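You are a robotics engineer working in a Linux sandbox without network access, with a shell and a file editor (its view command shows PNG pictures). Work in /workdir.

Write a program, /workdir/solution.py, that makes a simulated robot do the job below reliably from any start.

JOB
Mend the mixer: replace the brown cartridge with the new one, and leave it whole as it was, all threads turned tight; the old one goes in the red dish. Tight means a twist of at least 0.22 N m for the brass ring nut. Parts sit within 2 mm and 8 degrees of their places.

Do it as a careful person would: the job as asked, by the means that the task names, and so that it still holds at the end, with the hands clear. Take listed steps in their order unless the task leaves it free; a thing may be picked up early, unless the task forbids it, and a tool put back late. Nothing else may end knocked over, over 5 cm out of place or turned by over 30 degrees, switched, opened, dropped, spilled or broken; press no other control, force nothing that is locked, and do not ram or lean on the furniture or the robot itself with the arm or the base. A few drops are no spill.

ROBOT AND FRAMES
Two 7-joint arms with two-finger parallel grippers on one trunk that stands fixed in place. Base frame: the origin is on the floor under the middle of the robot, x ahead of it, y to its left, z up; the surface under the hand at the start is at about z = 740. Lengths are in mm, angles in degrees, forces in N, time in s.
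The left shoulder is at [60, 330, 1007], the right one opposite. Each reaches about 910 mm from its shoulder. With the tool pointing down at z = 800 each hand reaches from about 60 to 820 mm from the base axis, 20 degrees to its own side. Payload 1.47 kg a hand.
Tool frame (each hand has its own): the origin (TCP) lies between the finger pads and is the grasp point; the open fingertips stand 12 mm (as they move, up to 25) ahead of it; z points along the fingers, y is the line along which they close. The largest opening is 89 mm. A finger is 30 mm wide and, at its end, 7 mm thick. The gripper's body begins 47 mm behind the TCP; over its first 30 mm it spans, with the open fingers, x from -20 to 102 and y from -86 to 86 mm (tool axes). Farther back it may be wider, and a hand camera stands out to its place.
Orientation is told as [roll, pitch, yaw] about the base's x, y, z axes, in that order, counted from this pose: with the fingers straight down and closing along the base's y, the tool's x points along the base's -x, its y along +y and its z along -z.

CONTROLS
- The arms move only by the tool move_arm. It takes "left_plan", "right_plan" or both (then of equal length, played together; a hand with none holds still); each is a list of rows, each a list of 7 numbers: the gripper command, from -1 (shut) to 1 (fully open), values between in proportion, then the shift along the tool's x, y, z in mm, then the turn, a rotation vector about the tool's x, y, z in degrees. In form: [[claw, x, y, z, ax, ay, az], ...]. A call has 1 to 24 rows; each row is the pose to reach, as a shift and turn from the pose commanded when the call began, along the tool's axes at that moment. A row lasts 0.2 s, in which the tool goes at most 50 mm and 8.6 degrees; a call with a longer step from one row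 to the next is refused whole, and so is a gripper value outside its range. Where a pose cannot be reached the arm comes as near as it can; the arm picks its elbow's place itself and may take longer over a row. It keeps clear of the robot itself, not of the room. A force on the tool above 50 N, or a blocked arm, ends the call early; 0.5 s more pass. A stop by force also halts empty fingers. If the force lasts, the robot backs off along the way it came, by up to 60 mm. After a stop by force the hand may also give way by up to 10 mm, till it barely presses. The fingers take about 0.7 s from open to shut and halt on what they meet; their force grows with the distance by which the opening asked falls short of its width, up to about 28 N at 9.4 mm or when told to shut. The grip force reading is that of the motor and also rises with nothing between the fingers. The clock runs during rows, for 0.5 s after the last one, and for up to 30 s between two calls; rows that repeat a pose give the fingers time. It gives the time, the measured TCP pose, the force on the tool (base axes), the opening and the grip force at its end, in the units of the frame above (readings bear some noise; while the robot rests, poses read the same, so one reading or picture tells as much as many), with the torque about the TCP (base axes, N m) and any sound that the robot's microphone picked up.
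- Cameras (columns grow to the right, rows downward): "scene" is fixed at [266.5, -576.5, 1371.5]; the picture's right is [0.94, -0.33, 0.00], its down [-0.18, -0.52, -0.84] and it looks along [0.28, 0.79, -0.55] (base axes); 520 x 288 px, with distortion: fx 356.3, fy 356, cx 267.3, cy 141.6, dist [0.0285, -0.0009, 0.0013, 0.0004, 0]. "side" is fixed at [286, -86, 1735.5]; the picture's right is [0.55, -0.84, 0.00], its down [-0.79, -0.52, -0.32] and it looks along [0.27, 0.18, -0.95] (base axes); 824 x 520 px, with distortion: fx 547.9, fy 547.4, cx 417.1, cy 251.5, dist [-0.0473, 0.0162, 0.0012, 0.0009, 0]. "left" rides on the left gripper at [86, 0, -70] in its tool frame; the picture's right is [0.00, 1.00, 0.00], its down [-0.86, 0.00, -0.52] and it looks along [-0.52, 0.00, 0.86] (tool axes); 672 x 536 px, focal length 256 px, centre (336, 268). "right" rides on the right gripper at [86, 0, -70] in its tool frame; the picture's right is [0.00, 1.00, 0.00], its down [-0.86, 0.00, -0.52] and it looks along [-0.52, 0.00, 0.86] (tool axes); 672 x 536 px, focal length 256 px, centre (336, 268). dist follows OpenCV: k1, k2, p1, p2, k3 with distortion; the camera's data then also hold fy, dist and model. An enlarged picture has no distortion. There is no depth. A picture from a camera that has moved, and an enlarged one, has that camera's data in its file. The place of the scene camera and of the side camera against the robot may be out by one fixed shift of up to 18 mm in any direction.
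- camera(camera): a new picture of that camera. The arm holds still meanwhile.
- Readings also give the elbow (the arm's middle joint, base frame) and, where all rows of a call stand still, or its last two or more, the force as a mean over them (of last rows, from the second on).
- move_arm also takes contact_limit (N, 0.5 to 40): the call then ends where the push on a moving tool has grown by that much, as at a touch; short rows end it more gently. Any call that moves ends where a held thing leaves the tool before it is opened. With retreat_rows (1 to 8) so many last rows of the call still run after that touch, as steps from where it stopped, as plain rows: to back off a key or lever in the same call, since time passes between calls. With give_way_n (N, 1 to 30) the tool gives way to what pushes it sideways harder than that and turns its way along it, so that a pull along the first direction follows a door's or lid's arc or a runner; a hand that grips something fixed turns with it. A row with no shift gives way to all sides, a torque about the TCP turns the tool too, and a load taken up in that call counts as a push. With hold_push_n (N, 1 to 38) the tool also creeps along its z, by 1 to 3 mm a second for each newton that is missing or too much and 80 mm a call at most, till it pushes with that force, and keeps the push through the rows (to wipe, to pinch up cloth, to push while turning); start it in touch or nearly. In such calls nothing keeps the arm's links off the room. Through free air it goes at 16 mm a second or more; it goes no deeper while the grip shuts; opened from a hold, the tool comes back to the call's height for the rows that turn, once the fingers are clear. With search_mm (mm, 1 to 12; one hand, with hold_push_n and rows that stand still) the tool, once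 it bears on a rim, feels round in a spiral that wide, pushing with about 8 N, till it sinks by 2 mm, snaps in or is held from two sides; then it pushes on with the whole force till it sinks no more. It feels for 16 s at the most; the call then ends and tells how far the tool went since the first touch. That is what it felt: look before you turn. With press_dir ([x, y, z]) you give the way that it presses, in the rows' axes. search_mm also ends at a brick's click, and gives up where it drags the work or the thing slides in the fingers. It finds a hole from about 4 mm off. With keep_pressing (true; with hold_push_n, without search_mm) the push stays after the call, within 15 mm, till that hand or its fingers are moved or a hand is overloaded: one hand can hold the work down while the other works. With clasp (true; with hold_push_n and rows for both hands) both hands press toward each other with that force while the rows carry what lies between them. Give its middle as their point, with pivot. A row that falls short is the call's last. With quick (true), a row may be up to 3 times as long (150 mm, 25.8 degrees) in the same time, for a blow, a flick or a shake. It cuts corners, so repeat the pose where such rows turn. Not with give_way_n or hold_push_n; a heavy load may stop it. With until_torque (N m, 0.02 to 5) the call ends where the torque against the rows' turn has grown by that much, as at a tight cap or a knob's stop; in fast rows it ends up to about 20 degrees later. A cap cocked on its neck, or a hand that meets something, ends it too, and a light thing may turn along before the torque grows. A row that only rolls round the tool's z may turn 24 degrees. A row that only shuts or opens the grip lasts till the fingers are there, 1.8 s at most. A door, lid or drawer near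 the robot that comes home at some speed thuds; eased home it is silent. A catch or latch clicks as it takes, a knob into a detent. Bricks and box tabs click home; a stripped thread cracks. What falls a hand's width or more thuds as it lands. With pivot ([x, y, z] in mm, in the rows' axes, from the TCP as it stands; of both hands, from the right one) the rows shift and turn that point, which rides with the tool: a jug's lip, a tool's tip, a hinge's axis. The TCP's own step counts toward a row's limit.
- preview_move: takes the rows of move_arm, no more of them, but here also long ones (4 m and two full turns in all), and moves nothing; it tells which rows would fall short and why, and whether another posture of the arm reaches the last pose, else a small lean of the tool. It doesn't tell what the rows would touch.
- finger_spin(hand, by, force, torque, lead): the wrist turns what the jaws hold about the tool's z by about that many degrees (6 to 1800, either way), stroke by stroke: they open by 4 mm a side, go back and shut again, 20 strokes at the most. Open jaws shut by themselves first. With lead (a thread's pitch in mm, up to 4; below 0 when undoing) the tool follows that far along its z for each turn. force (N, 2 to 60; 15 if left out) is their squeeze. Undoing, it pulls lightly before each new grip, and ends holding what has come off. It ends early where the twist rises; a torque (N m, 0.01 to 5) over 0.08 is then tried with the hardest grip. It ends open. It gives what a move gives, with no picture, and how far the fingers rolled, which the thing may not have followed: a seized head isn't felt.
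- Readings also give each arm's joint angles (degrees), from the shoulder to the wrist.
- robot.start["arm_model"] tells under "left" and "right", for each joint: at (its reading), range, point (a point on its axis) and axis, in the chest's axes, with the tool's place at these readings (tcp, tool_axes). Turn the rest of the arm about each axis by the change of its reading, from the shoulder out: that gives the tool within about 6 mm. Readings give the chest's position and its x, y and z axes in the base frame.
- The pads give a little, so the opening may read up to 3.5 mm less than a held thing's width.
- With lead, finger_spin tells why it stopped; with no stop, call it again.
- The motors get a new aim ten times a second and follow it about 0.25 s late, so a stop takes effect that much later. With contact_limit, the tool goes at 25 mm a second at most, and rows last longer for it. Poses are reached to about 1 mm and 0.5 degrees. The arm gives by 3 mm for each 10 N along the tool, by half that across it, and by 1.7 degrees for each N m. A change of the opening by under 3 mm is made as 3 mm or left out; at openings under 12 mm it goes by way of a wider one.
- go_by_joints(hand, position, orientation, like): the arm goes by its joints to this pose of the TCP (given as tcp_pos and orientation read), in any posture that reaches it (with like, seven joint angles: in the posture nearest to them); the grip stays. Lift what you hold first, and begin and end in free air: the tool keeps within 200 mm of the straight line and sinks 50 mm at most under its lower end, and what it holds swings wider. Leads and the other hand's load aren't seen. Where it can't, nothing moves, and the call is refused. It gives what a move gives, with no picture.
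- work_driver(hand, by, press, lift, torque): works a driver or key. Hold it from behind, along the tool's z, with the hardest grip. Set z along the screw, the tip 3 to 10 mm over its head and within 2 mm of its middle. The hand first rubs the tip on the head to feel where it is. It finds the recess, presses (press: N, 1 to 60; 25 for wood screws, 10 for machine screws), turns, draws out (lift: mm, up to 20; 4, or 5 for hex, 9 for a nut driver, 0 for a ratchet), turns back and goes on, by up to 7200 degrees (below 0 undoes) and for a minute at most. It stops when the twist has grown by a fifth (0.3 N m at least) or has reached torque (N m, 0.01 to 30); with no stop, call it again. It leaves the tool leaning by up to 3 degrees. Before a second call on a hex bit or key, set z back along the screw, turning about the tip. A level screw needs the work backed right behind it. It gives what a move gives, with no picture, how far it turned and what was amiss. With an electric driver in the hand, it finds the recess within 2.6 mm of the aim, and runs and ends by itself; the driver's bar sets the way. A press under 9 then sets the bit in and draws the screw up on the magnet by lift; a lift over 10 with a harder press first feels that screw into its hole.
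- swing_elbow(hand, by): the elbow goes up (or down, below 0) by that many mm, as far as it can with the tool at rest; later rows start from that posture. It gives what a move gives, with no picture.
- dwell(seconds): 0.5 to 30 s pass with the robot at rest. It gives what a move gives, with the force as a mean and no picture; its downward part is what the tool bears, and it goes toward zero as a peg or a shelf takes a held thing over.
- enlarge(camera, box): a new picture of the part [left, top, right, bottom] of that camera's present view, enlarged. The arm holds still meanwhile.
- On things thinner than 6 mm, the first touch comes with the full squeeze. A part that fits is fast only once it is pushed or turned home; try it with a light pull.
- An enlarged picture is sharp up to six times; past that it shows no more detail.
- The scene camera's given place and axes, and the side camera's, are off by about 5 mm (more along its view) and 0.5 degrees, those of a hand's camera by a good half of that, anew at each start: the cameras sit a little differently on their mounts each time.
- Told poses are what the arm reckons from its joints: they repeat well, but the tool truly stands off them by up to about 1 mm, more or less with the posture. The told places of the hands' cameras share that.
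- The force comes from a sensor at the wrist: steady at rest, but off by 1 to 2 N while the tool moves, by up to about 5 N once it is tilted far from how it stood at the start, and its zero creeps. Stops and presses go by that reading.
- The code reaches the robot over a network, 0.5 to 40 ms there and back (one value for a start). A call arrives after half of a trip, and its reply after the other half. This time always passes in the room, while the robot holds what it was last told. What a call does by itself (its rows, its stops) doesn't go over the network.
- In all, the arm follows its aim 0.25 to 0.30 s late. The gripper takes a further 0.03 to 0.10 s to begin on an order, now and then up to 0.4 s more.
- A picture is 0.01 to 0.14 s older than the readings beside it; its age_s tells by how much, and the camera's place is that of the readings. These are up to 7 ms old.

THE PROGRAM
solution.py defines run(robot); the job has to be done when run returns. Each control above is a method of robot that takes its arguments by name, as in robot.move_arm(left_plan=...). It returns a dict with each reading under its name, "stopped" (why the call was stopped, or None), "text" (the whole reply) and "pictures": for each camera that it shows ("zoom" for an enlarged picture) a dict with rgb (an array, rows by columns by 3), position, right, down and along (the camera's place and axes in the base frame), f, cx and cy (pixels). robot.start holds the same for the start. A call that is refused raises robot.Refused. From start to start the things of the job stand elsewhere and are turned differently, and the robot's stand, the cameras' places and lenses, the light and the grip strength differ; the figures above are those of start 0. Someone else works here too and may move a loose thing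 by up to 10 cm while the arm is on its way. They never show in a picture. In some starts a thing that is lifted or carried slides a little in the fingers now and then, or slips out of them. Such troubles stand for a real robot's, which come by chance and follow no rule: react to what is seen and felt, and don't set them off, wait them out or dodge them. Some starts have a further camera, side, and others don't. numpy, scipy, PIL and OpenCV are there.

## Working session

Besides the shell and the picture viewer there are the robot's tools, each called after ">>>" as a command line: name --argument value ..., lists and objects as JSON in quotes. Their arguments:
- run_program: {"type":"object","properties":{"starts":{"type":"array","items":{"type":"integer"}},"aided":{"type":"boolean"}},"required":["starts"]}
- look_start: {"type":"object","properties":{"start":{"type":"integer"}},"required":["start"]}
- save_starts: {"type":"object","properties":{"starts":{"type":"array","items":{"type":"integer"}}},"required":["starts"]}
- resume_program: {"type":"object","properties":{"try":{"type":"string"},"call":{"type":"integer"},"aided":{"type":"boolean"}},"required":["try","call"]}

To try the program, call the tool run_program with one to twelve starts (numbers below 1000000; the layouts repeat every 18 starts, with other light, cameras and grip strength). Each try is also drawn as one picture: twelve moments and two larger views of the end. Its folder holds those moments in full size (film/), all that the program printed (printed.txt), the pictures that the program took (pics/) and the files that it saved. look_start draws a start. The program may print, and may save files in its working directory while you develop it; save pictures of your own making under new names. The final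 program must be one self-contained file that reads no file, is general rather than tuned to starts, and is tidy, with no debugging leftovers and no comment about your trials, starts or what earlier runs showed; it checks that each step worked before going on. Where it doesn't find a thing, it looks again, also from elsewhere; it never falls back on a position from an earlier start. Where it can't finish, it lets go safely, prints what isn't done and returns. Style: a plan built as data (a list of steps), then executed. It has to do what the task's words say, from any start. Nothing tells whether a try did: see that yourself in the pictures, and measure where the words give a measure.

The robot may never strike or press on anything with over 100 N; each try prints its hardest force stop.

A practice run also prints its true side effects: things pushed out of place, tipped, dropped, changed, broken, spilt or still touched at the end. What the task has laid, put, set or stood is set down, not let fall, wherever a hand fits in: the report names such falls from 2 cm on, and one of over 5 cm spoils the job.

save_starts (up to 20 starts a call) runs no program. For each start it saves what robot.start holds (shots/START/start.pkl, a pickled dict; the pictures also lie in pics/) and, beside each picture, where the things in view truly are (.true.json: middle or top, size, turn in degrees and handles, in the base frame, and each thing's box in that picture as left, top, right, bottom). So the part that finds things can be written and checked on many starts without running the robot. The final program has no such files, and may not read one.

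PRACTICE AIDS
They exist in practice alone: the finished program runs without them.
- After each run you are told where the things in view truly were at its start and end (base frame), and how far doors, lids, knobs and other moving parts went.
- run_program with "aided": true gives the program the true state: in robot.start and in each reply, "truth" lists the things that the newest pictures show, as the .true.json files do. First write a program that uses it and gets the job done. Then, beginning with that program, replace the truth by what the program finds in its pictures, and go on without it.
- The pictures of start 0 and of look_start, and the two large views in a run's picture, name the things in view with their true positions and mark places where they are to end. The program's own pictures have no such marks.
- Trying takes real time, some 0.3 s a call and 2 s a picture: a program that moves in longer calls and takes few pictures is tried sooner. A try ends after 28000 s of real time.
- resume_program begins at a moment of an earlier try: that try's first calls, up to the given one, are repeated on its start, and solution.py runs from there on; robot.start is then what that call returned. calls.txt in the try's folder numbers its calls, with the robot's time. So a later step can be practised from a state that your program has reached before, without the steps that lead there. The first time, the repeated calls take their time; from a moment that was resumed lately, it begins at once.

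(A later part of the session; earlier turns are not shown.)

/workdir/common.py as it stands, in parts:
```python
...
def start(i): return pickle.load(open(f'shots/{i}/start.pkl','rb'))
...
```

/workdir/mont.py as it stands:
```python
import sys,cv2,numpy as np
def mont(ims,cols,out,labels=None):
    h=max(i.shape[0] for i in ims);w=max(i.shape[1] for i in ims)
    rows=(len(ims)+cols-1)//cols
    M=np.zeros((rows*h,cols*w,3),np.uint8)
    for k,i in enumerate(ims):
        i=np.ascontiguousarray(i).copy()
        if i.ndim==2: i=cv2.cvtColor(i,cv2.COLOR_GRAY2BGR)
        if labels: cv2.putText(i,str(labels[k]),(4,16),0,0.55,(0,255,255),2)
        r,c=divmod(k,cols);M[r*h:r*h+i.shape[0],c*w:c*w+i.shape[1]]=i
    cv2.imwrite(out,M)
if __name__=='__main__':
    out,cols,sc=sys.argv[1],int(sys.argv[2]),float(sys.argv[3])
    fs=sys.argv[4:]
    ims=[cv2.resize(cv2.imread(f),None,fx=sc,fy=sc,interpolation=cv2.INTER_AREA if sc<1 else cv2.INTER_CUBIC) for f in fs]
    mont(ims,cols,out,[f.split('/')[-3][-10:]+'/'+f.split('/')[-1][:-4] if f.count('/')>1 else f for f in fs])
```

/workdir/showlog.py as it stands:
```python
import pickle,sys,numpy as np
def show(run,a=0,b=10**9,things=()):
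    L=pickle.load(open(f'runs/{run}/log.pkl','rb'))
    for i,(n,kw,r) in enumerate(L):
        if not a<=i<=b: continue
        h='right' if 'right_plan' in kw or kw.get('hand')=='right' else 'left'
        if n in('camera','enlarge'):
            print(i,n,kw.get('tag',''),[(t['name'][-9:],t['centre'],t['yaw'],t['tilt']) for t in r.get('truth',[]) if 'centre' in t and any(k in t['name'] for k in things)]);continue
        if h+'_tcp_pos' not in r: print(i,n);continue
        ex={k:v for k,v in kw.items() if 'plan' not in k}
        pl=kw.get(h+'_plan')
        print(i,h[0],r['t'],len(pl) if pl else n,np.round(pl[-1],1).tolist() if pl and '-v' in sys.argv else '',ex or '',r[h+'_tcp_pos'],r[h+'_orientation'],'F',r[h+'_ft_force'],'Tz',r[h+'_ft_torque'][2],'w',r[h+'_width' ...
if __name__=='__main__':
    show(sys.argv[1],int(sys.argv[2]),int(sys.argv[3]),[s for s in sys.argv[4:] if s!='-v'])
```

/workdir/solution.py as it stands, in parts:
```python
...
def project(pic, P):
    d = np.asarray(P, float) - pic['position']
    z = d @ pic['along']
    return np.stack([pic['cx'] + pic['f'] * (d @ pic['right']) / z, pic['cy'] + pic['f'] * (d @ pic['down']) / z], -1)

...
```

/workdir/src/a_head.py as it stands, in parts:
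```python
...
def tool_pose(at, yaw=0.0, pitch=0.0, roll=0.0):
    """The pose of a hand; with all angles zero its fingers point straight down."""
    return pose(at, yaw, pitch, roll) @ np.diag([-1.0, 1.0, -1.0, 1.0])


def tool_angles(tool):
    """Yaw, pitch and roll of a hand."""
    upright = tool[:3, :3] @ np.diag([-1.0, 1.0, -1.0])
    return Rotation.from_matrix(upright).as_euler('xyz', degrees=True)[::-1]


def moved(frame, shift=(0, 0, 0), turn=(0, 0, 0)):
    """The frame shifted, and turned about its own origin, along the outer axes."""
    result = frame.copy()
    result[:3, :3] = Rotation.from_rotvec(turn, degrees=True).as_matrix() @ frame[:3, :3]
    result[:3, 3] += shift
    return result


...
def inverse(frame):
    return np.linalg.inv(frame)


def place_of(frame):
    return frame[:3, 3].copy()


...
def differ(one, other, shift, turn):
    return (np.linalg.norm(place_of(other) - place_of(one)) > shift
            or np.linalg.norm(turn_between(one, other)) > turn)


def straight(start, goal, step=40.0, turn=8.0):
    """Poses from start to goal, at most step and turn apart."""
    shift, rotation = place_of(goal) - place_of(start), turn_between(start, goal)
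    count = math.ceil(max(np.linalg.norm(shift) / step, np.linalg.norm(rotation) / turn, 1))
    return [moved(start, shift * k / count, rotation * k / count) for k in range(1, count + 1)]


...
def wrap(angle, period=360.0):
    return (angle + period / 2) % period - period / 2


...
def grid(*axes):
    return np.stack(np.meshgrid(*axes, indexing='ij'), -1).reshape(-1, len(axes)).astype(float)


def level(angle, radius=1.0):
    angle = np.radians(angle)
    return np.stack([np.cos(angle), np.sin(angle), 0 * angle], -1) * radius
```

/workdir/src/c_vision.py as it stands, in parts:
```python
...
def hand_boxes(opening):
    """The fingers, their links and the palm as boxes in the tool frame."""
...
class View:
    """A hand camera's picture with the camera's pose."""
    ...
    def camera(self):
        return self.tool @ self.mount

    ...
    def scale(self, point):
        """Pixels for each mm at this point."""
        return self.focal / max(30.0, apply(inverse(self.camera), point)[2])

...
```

View /workdir/v/fp.png

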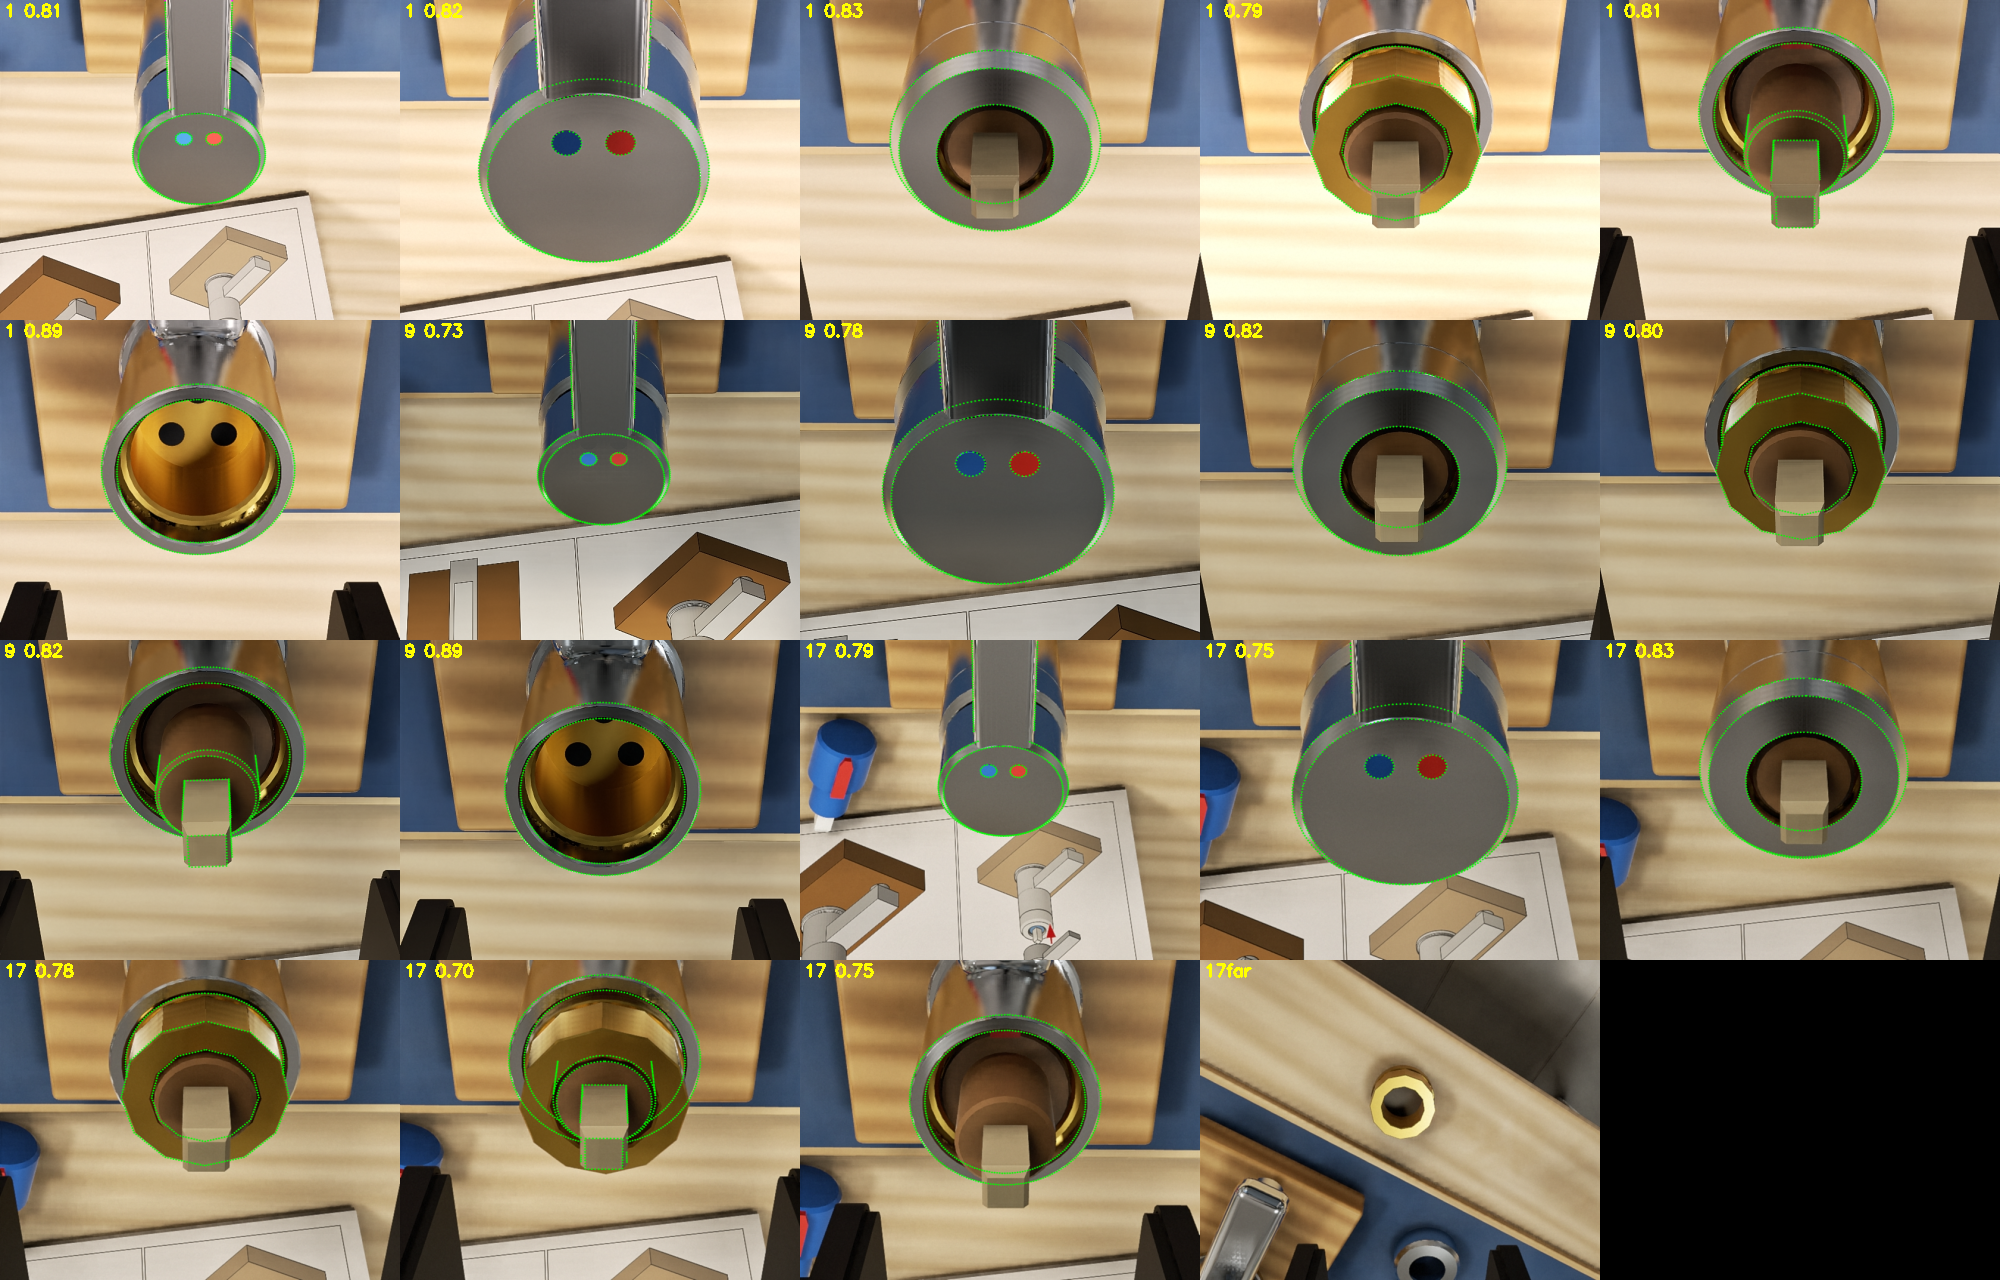

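```bash
cd /workdir; cat > src/e_arm.py <<'E'
# ---------------------------------------------------------------- the arms

UPPER_ARM, FOREARM = 299.0, 350.0
WRIST_BEHIND, WRIST_ASIDE = 247.0, 76.0
WRIST_ZERO = -176.0       # the last joint's angle when the camera is on the elbow's side
BODY_BOXES = [((-22, -88, -77), (104, 88, -47)), ((-45, -70, -130), (104, 70, -100)),
              ((-50, -50, -300), (50, 50, -160))]


def unit(vectors):
    return vectors / (np.linalg.norm(vectors, axis=-1, keepdims=True) + 1e-9)


def lean_of(tools):
    return np.degrees(np.arccos(np.clip(-tools[..., 2, 2], -1, 1)))


def hand_points(*openings):
    """Points that fill the hand at these openings, in the tool frame."""
    boxes = [(box, 17) for opening in openings for box in hand_boxes(opening)[1:]]
    boxes += zip(BODY_BOXES, (26, 38, 50))
    return np.vstack([grid(*(np.linspace(a, b, math.ceil((b - a) / spacing) + 1) for a, b in zip(*box)))
                      for box, spacing in boxes])


def part_points(kind):
    return np.vstack([level(np.arange(0, 360, 45), radius) + (x, 0, z) for x0, x1, radius, z0, z1 in kind.bulk
                      for x in np.arange(x0, x1 + 1, 25) for z in (z0, z1)])


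class Arm:
    """One arm with its gripper and its camera."""

    def __init__(self, robot, side):
        self.robot, self.side = robot, side
        self.sign = 1 if side == 'left' else -1
        self.shoulder = np.add(robot.start['chest position'], (60, 330 * self.sign, 0))
        self.full_stretch = UPPER_ARM + FOREARM - 11
        self.reading = robot.start
        self.aim = self.tool
        self.claw = 1.0
        self.mount = CAMERA_MOUNT
        self.heard = ''
        self.held = None      # the part that it carries,
        self.hold = None      # and that part's pose in the tool frame
        self.rest = self.upright(self.shoulder + (270, 0, 90), 30)

    @property
    def tool(self):
        roll, pitch, yaw = self.reading[self.side + '_orientation']
        return tool_pose(self.reading[self.side + '_tcp_pos'], yaw, pitch, roll)

    @property
    def opening(self):
        return self.reading[self.side + '_width']

    @property
    def push(self):
        return self.reading[self.side + '_ft_force'][2]

    @property
    def twist(self):
        return self.reading[self.side + '_ft_torque'][2]

    @property
    def wrist(self):
        return self.reading[self.side + '_joint angles'][6] - WRIST_ZERO

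    def bearing(self, place):
        return math.degrees(math.atan2(place[1] - self.shoulder[1], place[0] - self.shoulder[0]))

    def upright(self, place, wrist):
        """The hand pointing straight down at this place, with the wrist turned that far."""
        return tool_pose(place, self.bearing(place) + self.sign * wrist)

    def posture(self, tools):
        """For poses of the hand: the arm's stretch, the wrist's turn and the wrist's bend."""
        shoulder = np.einsum('...ji,...j->...i', tools[..., :3, :3], self.shoulder - tools[..., :3, 3])
        aside = unit(shoulder * (1, 1, 0))
        line = shoulder - aside * WRIST_ASIDE + (0, 0, WRIST_BEHIND)
        stretch, line, up = np.linalg.norm(line, axis=-1), unit(line), tools[..., 2, :3]
        up = unit(up - line * (up * line).sum(-1, keepdims=True))
        cos = np.clip((FOREARM ** 2 + stretch ** 2 - UPPER_ARM ** 2) / (2 * FOREARM * stretch), -1, 1)[..., None]
        elbow = line * cos + up * np.sqrt(1 - cos ** 2)
        wrist = np.degrees(self.sign * np.arctan2(elbow[..., 1], elbow[..., 0])) % 360
        return stretch, wrist, np.degrees(np.arctan2((elbow * aside).sum(-1), -elbow[..., 2]))

    def strain(self, tools):
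        """How awkward the poses are for the arm; infinite where they are out of its reach."""
        stretch, wrist, bend = self.posture(tools)
        slack = np.minimum.reduce([self.full_stretch - stretch, 168 - np.abs(wrist - 180), bend - 38, 165 - bend])
        return np.where(slack >= 0, lean_of(tools) + 0.5 * np.maximum(12 - slack, 0), np.inf)

    def stance(self, tool, wrist):
        """A pose as six numbers: place, lean, and a yaw that is counted along the wrist's range."""
        lean = unit(np.cross((0, 0, -1), tool[:3, 2])) * lean_of(tool)
        about = self.bearing(place_of(tool)) + self.sign * wrist
        return np.r_[place_of(tool), lean[:2], about + wrap(tool_angles(moved(tool, turn=-lean))[0] - about)]

    def sweep(self, start, end, step, turn):
        """Poses from one stance to another, drawn in where they would be out of reach."""
        change = end - start
        swing = np.linalg.norm(change[3:5]) + abs(change[5])
        count = math.ceil(max(np.linalg.norm(change[:3]) / step, swing / turn, 1))
        poses = []
        for stance in np.linspace(start, end, count + 1)[1:]:
            tool = moved(tool_pose(stance[:3], stance[5]), turn=(*stance[3:5], 0))
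            excess = max(self.posture(tool)[0] - self.full_stretch - 4, 0)
            poses.append(moved(tool, level(self.bearing(stance), -1.15 * excess)))
        return poses

    def play(self, poses, **limits):
        """Go through the poses; tells why the arm stopped early, if it did."""
        while poses:
            rows = []
            for change in inverse(self.aim) @ np.array(poses[:24]):
                turn = Rotation.from_matrix(change[:3, :3]).as_rotvec(degrees=True)
                if np.linalg.norm(turn) > 150 and rows:
                    break
                rows.append([self.claw, *place_of(change).round(3).tolist(), *turn.round(3).tolist()])
            self.reading = self.robot.move_arm(**{self.side + '_plan': rows}, **limits)
            self.heard += str(self.reading.get('heard') or '')
            if self.reading['stopped']:
                self.aim = self.tool
                return self.reading['stopped']
            self.aim, poses = poses[len(rows) - 1], poses[len(rows):]
        return None

    def line(self, goal, step=30.0):
        return self.play(straight(self.aim, goal, step))

    def touch(self, goal, force, step):
        """Go slowly toward the goal; tells whether something stopped the hand on the way."""
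        return self.play(straight(self.aim, goal, step, 3), contact_limit=force) is not None

    def settle(self, goal, within=0.3):
        """Take out what the readings show to be left of the way to the goal."""
        for _ in range(3):
            if not differ(self.tool, goal, within, 0.4):
                break
            self.aim = self.tool
            self.line(goal)

    def grip(self, opening):
        self.claw = float(np.clip(2 * opening / MAX_OPENING - 1, -1, 1))
        self.play([self.aim] * 2)

    def holds(self, kind):
        return abs(self.opening - kind.width) < 4

    def view(self, picture):
        return View(picture, self.tool, self.mount, self.opening)

    def look(self):
        return self.view(self.robot.camera(camera=self.side)['pictures'][self.side])

    def look_closely(self, point, radius):
        """An enlarged picture of what lies within the radius of a point."""
        whole = self.view(self.robot.start['pictures'][self.side])
        half = np.clip(radius * whole.scale(point), 45, 260) * np.array([1.25, 1])
        middle = np.clip(whole.project(point), half, whole.size - half)
        box = np.r_[middle - half, middle + half].round().astype(int).tolist()
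        return self.view(self.robot.enlarge(camera=self.side, box=box)['pictures']['zoom'])


E
cat > t16.py <<'E'
from lib import *
import glob
class Rb: pass
print({tuple(common.start(i)['chest position']) for i in range(18)})
for run in ('009_start0','010_start1'):
    L=pickle.load(open(f'runs/{run}/log.pkl','rb'));r=Rb();r.start=L[0][2];seen=set()
    for side in('left','right'):
        a=Arm(r,side)
        for n,kw,rep in L:
            if side+'_tcp_pos' not in rep: continue
            a.reading=rep;s,w,b=a.posture(a.tool);j=rep[side+'_joint angles']
            key=(side,round(s/40),round(w/90),round(lean_of(a.tool)/8))
            if key in seen: continue
            seen.add(key);print(run,side,rep[side+'_tcp_pos'],rep[side+'_orientation'],'stretch %.0f wrist %.0f/%.0f bend %.0f/%.0f j5 %.0f'%(s,w,a.wrist,b,j[5],j[4]))
E
python t16.py; sed -n '/^def run/,/^import pickle/p' runs/008_start0/solution.py | head -90
```

```text
{(0.0, 0.1, 1006.9), (-0.1, 0.1, 1007.0), (-0.1, 0.2, 1007.0), (-0.0, -0.0, 1007.1), (0.2, 0.1, 1006.9), (0.2, -0.1, 1006.9), (-0.1, 0.0, 1007.0), (-0.2, 0.1, 1007.2), (0.1, 0.2, 1007.0), (0.1, -0.1, 1006.9), (0.1, -0.1, 1007.0), (0.1, 0.0, 1007.0), (-0.0, -0.0, 1007.0), (0.1, 0.1, 1006.9)}
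def run(robot):
    L = Arm(robot, 'left'); R = Arm(robot, 'right')
    X, Y = 576.6, 90.2
    L.g = -1
    L.p[2] = 887
    z = 889
    L.go([X, Y, z], ori(300))
    def turn(a0, a1, z):
        for a in np.linspace(a0, a1, 3)[1:]:
            z -= abs(a1 - a0) / 2 / 360 * 1.5
            L.go([X, Y, z], ori(a), astep=12, until_torque=0.12); L.show('turn %d' % a)
            if L.last['stopped']: return z, True
        return z, False
    for k in range(6):
        z, hit = turn(300, 30, z)
        tr(robot.camera(camera='left'))
        if hit: break
        L.grip(50)
        L.go([X, Y, z], ori(165), astep=23); L.go([X, Y, z], ori(300), astep=23)
        L.grip(0); L.show('grip')
    a = L.last['left_orientation'][2]
    for k in range(20):
        a -= 2
        L.go([X, Y, L.p[2]], ori(a), hold=3); L.show('t %.0f' % a)
        if L.last['left_ft_torque'][2] > 0.38: break
    L.grip(55)
    tr(robot.camera(camera='left'))
    L.go([X, Y, 950])
    a = a % 360
    L.go([X, Y, 950], ori(a/2), astep=20); L.go([X, Y, 950], ori(0), astep=20)
    L.grip(65)
    L.go([X-80, Y+109, 950]); L.go([X-80, Y+109, 779]); L.grip(0); L.show('grip')
    L.go([X-80, Y+109, 950]); L.go([X, Y, 950])
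    for z in (920, 905, 895, 891, 889, 887, 885, 883, 881, 879, 877):
        L.go([X, Y, z]); L.show('z%d' % z)
    tr(robot.camera(camera='left'))
    L.go([X, Y, 887]); L.grip(65); L.go([X, Y, 950])
    L.go([X+30, Y+188.5, 950]); L.go([X+30, Y+188.5, 777]); L.grip(0); L.show('grip')
    L.go([X+30, Y+188.5, 950]); L.go([X, Y, 950])
    for z in (928, 924, 921, 918, 915, 912, 909, 907, 905, 903, 901, 899, 897, 895):
        L.go([X, Y, z]); L.show('z%d' % z)
    tr(robot.camera(camera='left'))
    L.go([X, Y, 906]); L.grip(65); L.go([X, Y, 980])
    tr(robot.camera(camera='left'))Traceback (most recent call last):
  File "/workdir/t16.py", line 6, in <module>
    L=pickle.load(open(f'runs/{run}/log.pkl','rb'));r=Rb();r.start=L[0][2];seen=set()
                  ~~~~^^^^^^^^^^^^^^^^^^^^^^^^^^^^
FileNotFoundError: [Errno 2] No such file or directory: 'runs/009_start0/log.pkl'
```

```bash
cd /workdir; sed -n '/^def run/,/^import pickle/p' runs/009_start0/solution.py | head -80; python showlog.py 009_start0 0 200 | cut -c1-200 | grep -v -E "camera|enlarge" | head -90
```

```text
def run(robot):
    L = Arm(robot, 'left'); R = Arm(robot, 'right')
    X, Y = 576.6, 89.8
    L.g = -1
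    L.go([X, Y, 889], ori(0))
    for f in (3, 8, 14, 20, 26, 32):
        L.last = robot.move_arm(left_plan=[[-1, 0, 0, 0, 0, 0, 0]] * 10, hold_push_n=f); L.sync(); L.show('push %d' % f)
    tr(robot.camera(camera='left'))
    L.last = robot.dwell(seconds=0.5); L.show(); L.sync()
    L.grip(65); L.show(); L.sync()
    tr(robot.camera(camera='left'))
    L.go([X, Y, 950], ori(0))
    L.go([X+30, Y+188.5, 950]); L.go([X+30, Y+188.5, 777]); L.grip(0); L.show('grip')
    L.go([X+30, Y+188.5, 950]); L.go([X, Y, 950])
    L.go([X, Y, 909], step=10)
    for f in (3, 8, 14, 20, 26, 32):
        L.last = robot.move_arm(left_plan=[[-1, 0, 0, 0, 0, 0, 0]] * 10, hold_push_n=f); L.sync(); L.show('push %d' % f)
    tr(robot.camera(camera='left'))
    L.grip(65); L.sync(); L.go([X, Y, 980])
    tr(robot.camera(camera='left'))Traceback (most recent call last):
  File "/workdir/showlog.py", line 14, in <module>
    show(sys.argv[1],int(sys.argv[2]),int(sys.argv[3]),[s for s in sys.argv[4:] if s!='-v'])
    ~~~~^^^^^^^^^^^^^^^^^^^^^^^^^^^^^^^^^^^^^^^^^^^^^^^^^^^^^^^^^^^^^^^^^^^^^^^^^^^^^^^^^^^^
  File "/workdir/showlog.py", line 3, in show
    L=pickle.load(open(f'runs/{run}/log.pkl','rb'))
                  ~~~~^^^^^^^^^^^^^^^^^^^^^^^^^^^^
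FileNotFoundError: [Errno 2] No such file or directory: 'runs/009_start0/log.pkl'
```

```bash
cd /workdir; sed -i "s/('009_start0','010_start1')/('010_start1','010_start12')/" t16.py; python t16.py; grep -v "^     T" runs/009_start0/printed.txt | cut -c1-190 | head -40; grep -E "^(t |z8|z9|turn)|heard" runs/008_start0/printed.txt | cut -c1-170 | head -70; grep -l "pitch\|ori([-0-9]*, *-" runs/*/solution.py
```

```text
{(0.0, 0.1, 1006.9), (-0.1, 0.1, 1007.0), (-0.1, 0.2, 1007.0), (-0.0, -0.0, 1007.1), (0.2, 0.1, 1006.9), (0.2, -0.1, 1006.9), (-0.1, 0.0, 1007.0), (-0.2, 0.1, 1007.2), (0.1, 0.2, 1007.0), (0.1, -0.1, 1006.9), (0.1, -0.1, 1007.0), (0.1, 0.0, 1007.0), (-0.0, -0.0, 1007.0), (0.1, 0.1, 1006.9)}
010_start1 left [370.0, 127.7, 1123.1] [0.0, 0.0, 0.0] stretch 467 wrist 33/38 bend 101/90 j5 -8
010_start1 left [587.5, 40.1, 1020.2] [0.0, 0.1, 0.0] stretch 587 wrist 29/17 bend 93/82 j5 14
010_start1 left [677.3, 39.9, 940.5] [0.0, 0.1, 0.0] stretch 633 wrist 25/13 bend 95/84 j5 21
010_start1 left [677.2, 39.5, 941.0] [0.0, 0.0, 90.0] stretch 633 wrist 115/100 bend 95/86 j5 30
010_start1 left [677.3, 39.9, 940.2] [0.0, 0.0, 179.8] stretch 632 wrist 205/187 bend 95/88 j5 40
010_start1 left [676.7, 40.1, 939.7] [0.0, 0.1, -89.6] stretch 632 wrist 296/276 bend 94/91 j5 47
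010_start1 left [617.0, 79.2, 979.4] [0.0, -0.1, -179.9] stretch 579 wrist 204/181 bend 88/82 j5 35
010_start1 left [616.7, 80.3, 979.4] [0.1, -0.2, 90.2] stretch 578 wrist 114/97 bend 88/78 j5 23
010_start1 left [602.2, 165.6, 940.7] [0.0, 0.2, 29.9] stretch 524 wrist 47/33 bend 77/66 j5 15
010_start1 left [602.2, 165.1, 793.5] [-0.1, 0.2, 29.9] stretch 492 wrist 47/28 bend 57/47 j5 23
010_start1 left [676.9, 40.4, 884.4] [0.1, -0.2, 30.0] stretch 618 wrist 55/42 bend 85/75 j5 22
010_start1 left [677.1, 39.8, 885.3] [0.0, 0.0, 165.0] stretch 619 wrist 190/170 bend 86/80 j5 39
010_start1 left [677.0, 39.8, 885.8] [0.1, 0.0, -60.0] stretch 619 wrist 325/301 bend 85/85 j5 53
010_start1 left [677.1, 39.4, 887.9] [0.0, 0.2, -60.0] stretch 620 wrist 325/301 bend 86/86 j5 54
010_start1 left [507.5, 89.3, 820.4] [-0.2, 0.0, 30.1] stretch 436 wrist 58/41 bend 55/44 j5 19
010_start1 left [710.8, 259.9, 776.7] [0.1, 0.1, 30.1] stretch 580 wrist 36/17 bend 67/59 j5 30
010_start1 right [362.7, -148.1, 1117.4] [0.0, 0.0, -0.1] stretch 452 wrist 31/36 bend 101/89 j5 -8
010_start1 right [329.8, -330.3, 1100.4] [0.1, 0.0, -0.1] stretch 392 wrist 360/22 bend 103/96 j5 -20
010_start1 right [330.1, -329.9, 1100.6] [0.0, 0.0, 0.0] stretch 392 wrist 0/22 bend 103/96 j5 -20
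010_start12 left [449.4, 110.8, 1054.8] [0.0, 0.0, 0.0] stretch 474 wrist 29/26 bend 89/77 j5 -0
010_start12 left [537.4, -9.7, 1021.3] [0.0, 0.0, 0.0] stretch 573 wrist 35/31 bend 91/79 j5 0
010_start12 left [626.8, -9.1, 940.1] [0.0, 0.2, 0.0] stretch 612 wrist 31/27 bend 90/77 j5 0
010_start12 left [626.5, -10.3, 940.4] [0.0, 0.2, 90.3] stretch 612 wrist 121/112 bend 89/77 j5 11
010_start12 left [626.9, -9.4, 940.5] [0.2, 0.0, -179.9] stretch 612 wrist 211/197 bend 89/79 j5 22
010_start12 left [627.2, -9.8, 941.0] [0.0, 0.0, -89.7] stretch 613 wrist 301/283 bend 89/82 j5 32
010_start12 left [566.3, 29.8, 980.4] [-0.1, 0.1, -180.0] stretch 558 wrist 211/198 bend 85/74 j5 15
010_start12 left [566.8, 29.9, 980.0] [-0.2, -0.1, 90.0] stretch 558 wrist 121/112 bend 85/73 j5 8
010_start12 left [662.4, 209.5, 791.8] [-0.2, -0.2, 29.8] stretch 538 wrist 41/30 bend 62/50 j5 11
010_start12 left [551.3, 114.0, 938.9] [0.4, 0.1, 30.1] stretch 496 wrist 54/48 bend 75/62 j5 3
010_start12 left [626.9, -10.0, 885.5] [0.0, -0.1, -59.9] stretch 598 wrist 331/308 bend 81/77 j5 42
010_start12 left [456.7, 40.6, 940.3] [0.2, -0.1, 29.7] stretch 453 wrist 66/61 bend 72/60 j5 1
010_start12 left [456.5, 40.2, 820.6] [0.1, -0.1, 29.6] stretch 420 wrist 66/60 bend 54/41 j5 2
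010_start12 right [337.8, -197.9, 1160.9] [0.0, 0.0, 0.0] stretch 463 wrist 25/39 bend 110/100 j5 -14
010_start12 right [329.7, -330.5, 1099.4] [0.0, 0.0, 0.0] stretch 391 wrist 360/29 bend 103/100 j5 -25
010_start12 right [330.0, -329.9, 1099.8] [0.0, 0.0, 0.0] stretch 391 wrist 0/29 bend 103/100 j5 -25
push 3 t 286.4 p [576.6, 89.7, 888.3] o [0.0, 0.0, 0.2] F [-1.1, -0.5, 2.6] T [0.12, -0.01, 0.0] w 47.2 gf 28.0 j7 -151.8
push 8 t 289.0 p [576.7, 89.5, 888.1] o [0.0, -0.1, 0.2] F [-3.6, 0.7, 7.3] T [0.14, 0.02, 0.0] w 47.2 gf 27.6 j7 -151.8
push 14 t 291.6 p [577.0, 89.3, 887.9] o [0.0, -0.1, 0.2] F [-6.5, 2.3, 13.4] T [0.17, 0.11, 0.01] w 47.2 gf 28.0 j7 -151.7
push 20 t 294.1 p [576.3, 89.4, 886.7] o [0.0, -0.4, 0.2] F [-9.5, 3.8, 19.7] T [0.19, 0.09, 0.01] w 47.2 gf 28.0 j7 -151.6
     | heard: snap
push 26 t 296.7 p [578.8, 89.6, 878.1] o [-0.1, -0.6, 0.1] F [-9.0, 5.2, 25.8] T [0.2, 0.22, -0.04] w 47.2 gf 27.6 j7 -151.7
push 32 t 299.2 p [579.0, 89.5, 878.1] o [-0.2, -0.5, 0.1] F [-11.9, 6.7, 31.8] T [0.15, 0.34, -0.02] w 47.2 gf 27.9 j7 -151.7
 t 300.3 p [579.0, 89.5, 878.1] o [-0.2, -0.5, 0.1] F [-11.6, 6.5, 31.9] T [0.22, 0.34, -0.15] w 47.2 gf 28.3 j7 -151.7
 t 302.3 p [579.0, 89.7, 878.4] o [-0.3, -0.4, 0.1] F [-0.4, -0.5, 0.1] T [0.09, -0.06, 0.0] w 64.8 gf 0.1 j7 -151.9
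grip t 307.9 p [606.3, 277.2, 772.3] o [0.0, 0.0, -0.6] F [-3.6, 0.3, 5.1] T [0.1, -0.11, 0.04] w 44.8 gf 27.5 j7 -171.1
     | stops so far: 1, the hardest at 50 N
     | stopped in row 1 (left hand): the force on the tool passed its limit at 50 N (the readings are from after the stop); the commanded pose is now the measured one
push 3 t 315.4 p [575.5, 89.5, 903.1] o [-0.1, -0.2, -0.4] F [2.6, -1.1, 1.3] T [0.03, -0.02, 0.02] w 44.8 gf 28.3 j7 -150.4
     | stops so far: 1, the hardest at 50 N
push 8 t 317.9 p [575.5, 89.3, 902.9] o [-0.1, -0.3, -0.5] F [-0.3, 0.4, 7.7] T [0.05, 0.04, 0.0] w 44.8 gf 27.8 j7 -150.4
     | stops so far: 1, the hardest at 50 N
push 14 t 320.5 p [576.0, 88.9, 902.7] o [-0.1, -0.4, -0.4] F [-2.5, 1.6, 12.6] T [0.07, 0.07, 0.02] w 44.8 gf 27.5 j7 -150.3
     | stops so far: 1, the hardest at 50 N
push 20 t 323.0 p [576.1, 89.5, 901.7] o [-0.1, -0.5, -0.4] F [-5.9, 3.4, 18.8] T [0.09, 0.11, 0.03] w 44.8 gf 27.0 j7 -150.2
     | heard: snap
     | stops so far: 1, the hardest at 50 N
push 26 t 325.6 p [577.1, 89.3, 897.8] o [-0.1, -0.9, -0.3] F [-7.3, 5.1, 24.4] T [0.19, 0.08, 0.06] w 44.8 gf 27.4 j7 -149.9
     | stops so far: 1, the hardest at 50 N
push 32 t 328.2 p [577.2, 89.2, 897.6] o [0.0, -0.9, -0.3] F [-10.3, 6.5, 30.6] T [0.25, 0.16, 0.06] w 44.8 gf 27.6 j7 -149.9
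     | stops so far: 1, the hardest at 50 N
turn 165 t 207.6 p [578.7, 89.3, 889.5] o [-0.1, 0.3, 165.1] F [4.2, 0.3, -2.6] T [-0.03, -0.2, 0.03] w 38.5 gf 28.3 j7 6.9
turn 30 t 210.5 p [575.8, 89.0, 888.9] o [-0.1, 0.1, 29.9] F [-3.5, 1.6, 0.9] T [0.09, -0.09, 0.04] w 38.5 gf 27.7 j7 -122.1
turn 165 t 219.8 p [577.2, 90.0, 888.1] o [0.0, -0.1, 165.0] F [0.4, 2.2, 0.1] T [0.09, -0.05, 0.04] w 38.1 gf 28.6 j7 6.9
turn 30 t 222.9 p [577.2, 89.5, 887.3] o [0.1, -0.2, 30.1] F [0.7, 2.5, -0.1] T [0.11, -0.01, 0.03] w 38.1 gf 29.0 j7 -120.8
turn 165 t 231.7 p [577.1, 89.6, 887.2] o [0.1, -0.1, 164.9] F [0.2, 2.3, 0.1] T [0.05, -0.07, 0.04] w 38.5 gf 28.3 j7 6.5
turn 30 t 234.7 p [577.4, 89.7, 886.6] o [0.2, -0.2, 30.0] F [3.8, 1.5, -0.2] T [0.1, 0.04, 0.04] w 38.5 gf 27.4 j7 -121.1
turn 165 t 244.3 p [577.3, 89.7, 885.9] o [-0.1, 0.2, 164.8] F [2.5, 1.0, 0.4] T [0.16, -0.06, 0.04] w 38.5 gf 27.3 j7 7.4
turn 30 t 247.3 p [577.1, 89.7, 885.4] o [-0.1, 0.1, 29.8] F [0.7, 2.5, 0.0] T [0.11, -0.01, 0.09] w 38.5 gf 28.2 j7 -120.9
turn 165 t 254.2 p [577.2, 89.5, 885.1] o [0.1, 0.1, -61.9] F [0.6, 1.3, -0.2] T [-0.02, 0.04, -0.12] w 38.5 gf 27.5 j7 133.7
t -64 t 255.6 p [577.2, 89.5, 885.1] o [0.1, 0.1, -63.7] F [2.9, -0.3, -0.1] T [0.05, 0.01, 0.12] w 38.5 gf 27.7 j7 132.0
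t -66 t 257.0 p [577.1, 89.5, 885.1] o [0.2, 0.1, -65.5] F [2.6, -0.7, -0.1] T [0.15, -0.04, 0.09] w 38.5 gf 27.9 j7 130.3
t -68 t 258.3 p [577.1, 89.5, 885.1] o [0.2, 0.0, -67.2] F [2.7, -0.7, -0.3] T [0.11, 0.0, 0.17] w 38.5 gf 27.4 j7 128.7
t -70 t 259.7 p [577.0, 89.5, 885.0] o [0.2, -0.1, -69.4] F [3.1, -0.6, 0.0] T [0.17, -0.06, 0.22] w 38.5 gf 28.1 j7 126.6
t -72 t 261.1 p [577.0, 89.7, 885.1] o [0.2, 0.0, -71.2] F [4.4, -1.2, -0.1] T [0.04, -0.19, 0.34] w 38.1 gf 27.8 j7 124.9
t -74 t 262.4 p [576.9, 89.8, 885.0] o [0.2, 0.0, -73.2] F [4.1, -1.7, -0.1] T [0.09, 0.17, 0.35] w 38.5 gf 28.0 j7 123.1
t -76 t 263.8 p [576.9, 90.0, 885.0] o [0.2, 0.0, -75.1] F [0.5, -0.2, 0.6] T [0.01, 0.31, 0.37] w 38.5 gf 27.5 j7 121.2
t -78 t 265.1 p [576.9, 90.0, 885.0] o [0.2, 0.0, -77.1] F [0.8, -0.8, -0.1] T [0.08, 0.06, 0.6] w 38.5 gf 27.9 j7 119.4
z920 t 281.6 p [576.4, 90.0, 919.2] o [0.0, 0.0, 0.2] F [-0.6, -0.7, -0.7] T [0.1, -0.1, 0.0] w 47.2 gf 28.0 j7 -152.3
z905 t 282.3 p [577.2, 89.9, 905.8] o [0.0, -0.1, 0.2] F [-0.3, -0.4, 0.0] T [0.07, -0.05, 0.0] w 47.2 gf 27.7 j7 -152.1
z895 t 283.1 p [576.6, 90.1, 894.5] o [0.0, 0.0, 0.2] F [-0.4, -0.4, -0.1] T [0.06, -0.07, 0.0] w 47.2 gf 28.1 j7 -152.0
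z891 t 283.9 p [576.5, 90.0, 891.3] o [0.0, 0.0, 0.2] F [-0.2, -0.8, -0.3] T [0.12, -0.04, 0.0] w 47.2 gf 28.0 j7 -151.9
z889 t 284.6 p [576.4, 90.0, 888.5] o [0.0, 0.0, 0.2] F [-0.8, -1.0, -0.2] T [0.08, -0.05, 0.0] w 47.2 gf 27.4 j7 -151.9
z887 t 285.4 p [576.5, 89.8, 888.0] o [0.0, 0.0, 0.2] F [-0.9, -0.8, 2.5] T [0.11, 0.01, 0.01] w 47.2 gf 27.4 j7 -151.9
z885 t 286.1 p [576.6, 89.8, 888.0] o [0.0, -0.1, 0.2] F [-2.3, -0.1, 5.2] T [0.12, 0.03, 0.01] w 47.2 gf 28.2 j7 -151.8
z883 t 286.9 p [576.7, 89.7, 887.9] o [0.0, -0.1, 0.2] F [-3.8, 0.9, 8.2] T [0.11, 0.06, 0.01] w 47.2 gf 27.9 j7 -151.8
z881 t 287.7 p [576.8, 89.7, 887.8] o [-0.1, -0.1, 0.1] F [-5.7, 0.5, 11.3] T [0.15, 0.09, 0.01] w 47.2 gf 28.0 j7 -151.9
z879 t 288.4 p [576.9, 89.6, 887.8] o [-0.1, -0.1, 0.1] F [-7.1, 1.3, 14.4] T [0.16, 0.14, 0.01] w 47.2 gf 27.5 j7 -151.9
z877 t 289.2 p [576.9, 89.6, 887.7] o [-0.1, -0.3, 0.1] F [-6.5, 1.1, 16.8] T [0.16, 0.13, 0.01] w 47.2 gf 27.9 j7 -151.9
z928 t 301.0 p [577.1, 89.6, 928.5] o [0.0, -0.1, 0.2] F [-0.4, -0.2, -0.9] T [0.04, -0.07, 0.0] w 44.8 gf 27.6 j7 -151.4
z924 t 301.8 p [576.7, 89.8, 924.1] o [0.0, 0.0, 0.2] F [-0.2, -0.4, -1.1] T [0.06, -0.04, -0.01] w 44.8 gf 27.9 j7 -151.3
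z921 t 302.5 p [576.4, 90.1, 920.5] o [0.0, 0.0, 0.2] F [-0.5, -0.3, -1.2] T [0.05, -0.08, 0.0] w 44.8 gf 28.5 j7 -151.3
z918 t 303.3 p [576.6, 89.8, 918.0] o [0.0, 0.0, 0.2] F [-0.3, -0.6, -0.8] T [0.07, -0.05, 0.0] w 44.8 gf 27.9 j7 -151.3
z915 t 304.1 p [576.5, 89.7, 914.8] o [0.0, 0.0, 0.2] F [-0.9, -0.4, -1.0] T [0.07, -0.07, 0.01] w 44.8 gf 27.2 j7 -151.2
z912 t 304.8 p [576.8, 89.8, 912.0] o [0.0, 0.0, 0.2] F [-0.4, -0.6, -1.0] T [0.08, -0.05, 0.01] w 44.8 gf 28.0 j7 -151.2
z909 t 305.6 p [576.7, 89.7, 908.7] o [0.0, 0.0, 0.2] F [-0.3, -0.5, -1.1] T [0.05, -0.05, 0.0] w 44.8 gf 28.1 j7 -151.1
z907 t 306.3 p [576.6, 89.8, 907.1] o [0.0, 0.0, 0.2] F [-0.5, -0.6, -0.9] T [0.08, -0.06, 0.01] w 44.8 gf 27.4 j7 -151.1
z905 t 307.1 p [576.7, 89.7, 907.0] o [0.0, 0.0, 0.2] F [-1.8, 0.2, 2.8] T [0.09, -0.01, 0.01] w 44.8 gf 27.8 j7 -151.1
z903 t 307.9 p [576.8, 89.6, 906.9] o [0.0, -0.1, 0.2] F [-3.5, 1.1, 5.9] T [0.09, 0.02, 0.01] w 44.8 gf 27.7 j7 -151.0
z901 t 308.6 p [576.8, 89.5, 906.8] o [0.0, -0.1, 0.3] F [-5.3, 2.0, 9.3] T [0.12, 0.06, 0.02] w 44.8 gf 27.5 j7 -151.0
z899 t 309.4 p [576.8, 89.4, 906.7] o [-0.1, -0.1, 0.2] F [-6.1, 1.2, 10.7] T [0.11, 0.08, 0.03] w 44.8 gf 27.9 j7 -151.1
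z897 t 310.1 p [576.9, 89.3, 906.7] o [-0.1, -0.2, 0.2] F [-7.7, 1.9, 13.7] T [0.14, 0.12, 0.03] w 44.8 gf 28.1 j7 -151.1
z895 t 310.9 p [577.0, 89.3, 906.5] o [-0.1, -0.2, 0.2] F [-9.3, 2.8, 16.7] T [0.15, 0.14, 0.03] w 44.8 gf 27.6 j7 -151.0
runs/002_start0/solution.py
runs/003_start0/solution.py
runs/004_start0/solution.py
runs/005_start0/solution.py
runs/006_start0/solution.py
runs/007_start0/solution.py
runs/008_start0/solution.py
runs/009_start0/solution.py
runs/010_start1/solution.py
runs/010_start12/solution.py
runs/010_start13/solution.py
runs/010_start17/solution.py
runs/010_start4/solution.py
runs/010_start5/solution.py
runs/010_start8/solution.py
runs/010_start9/solution.py
```

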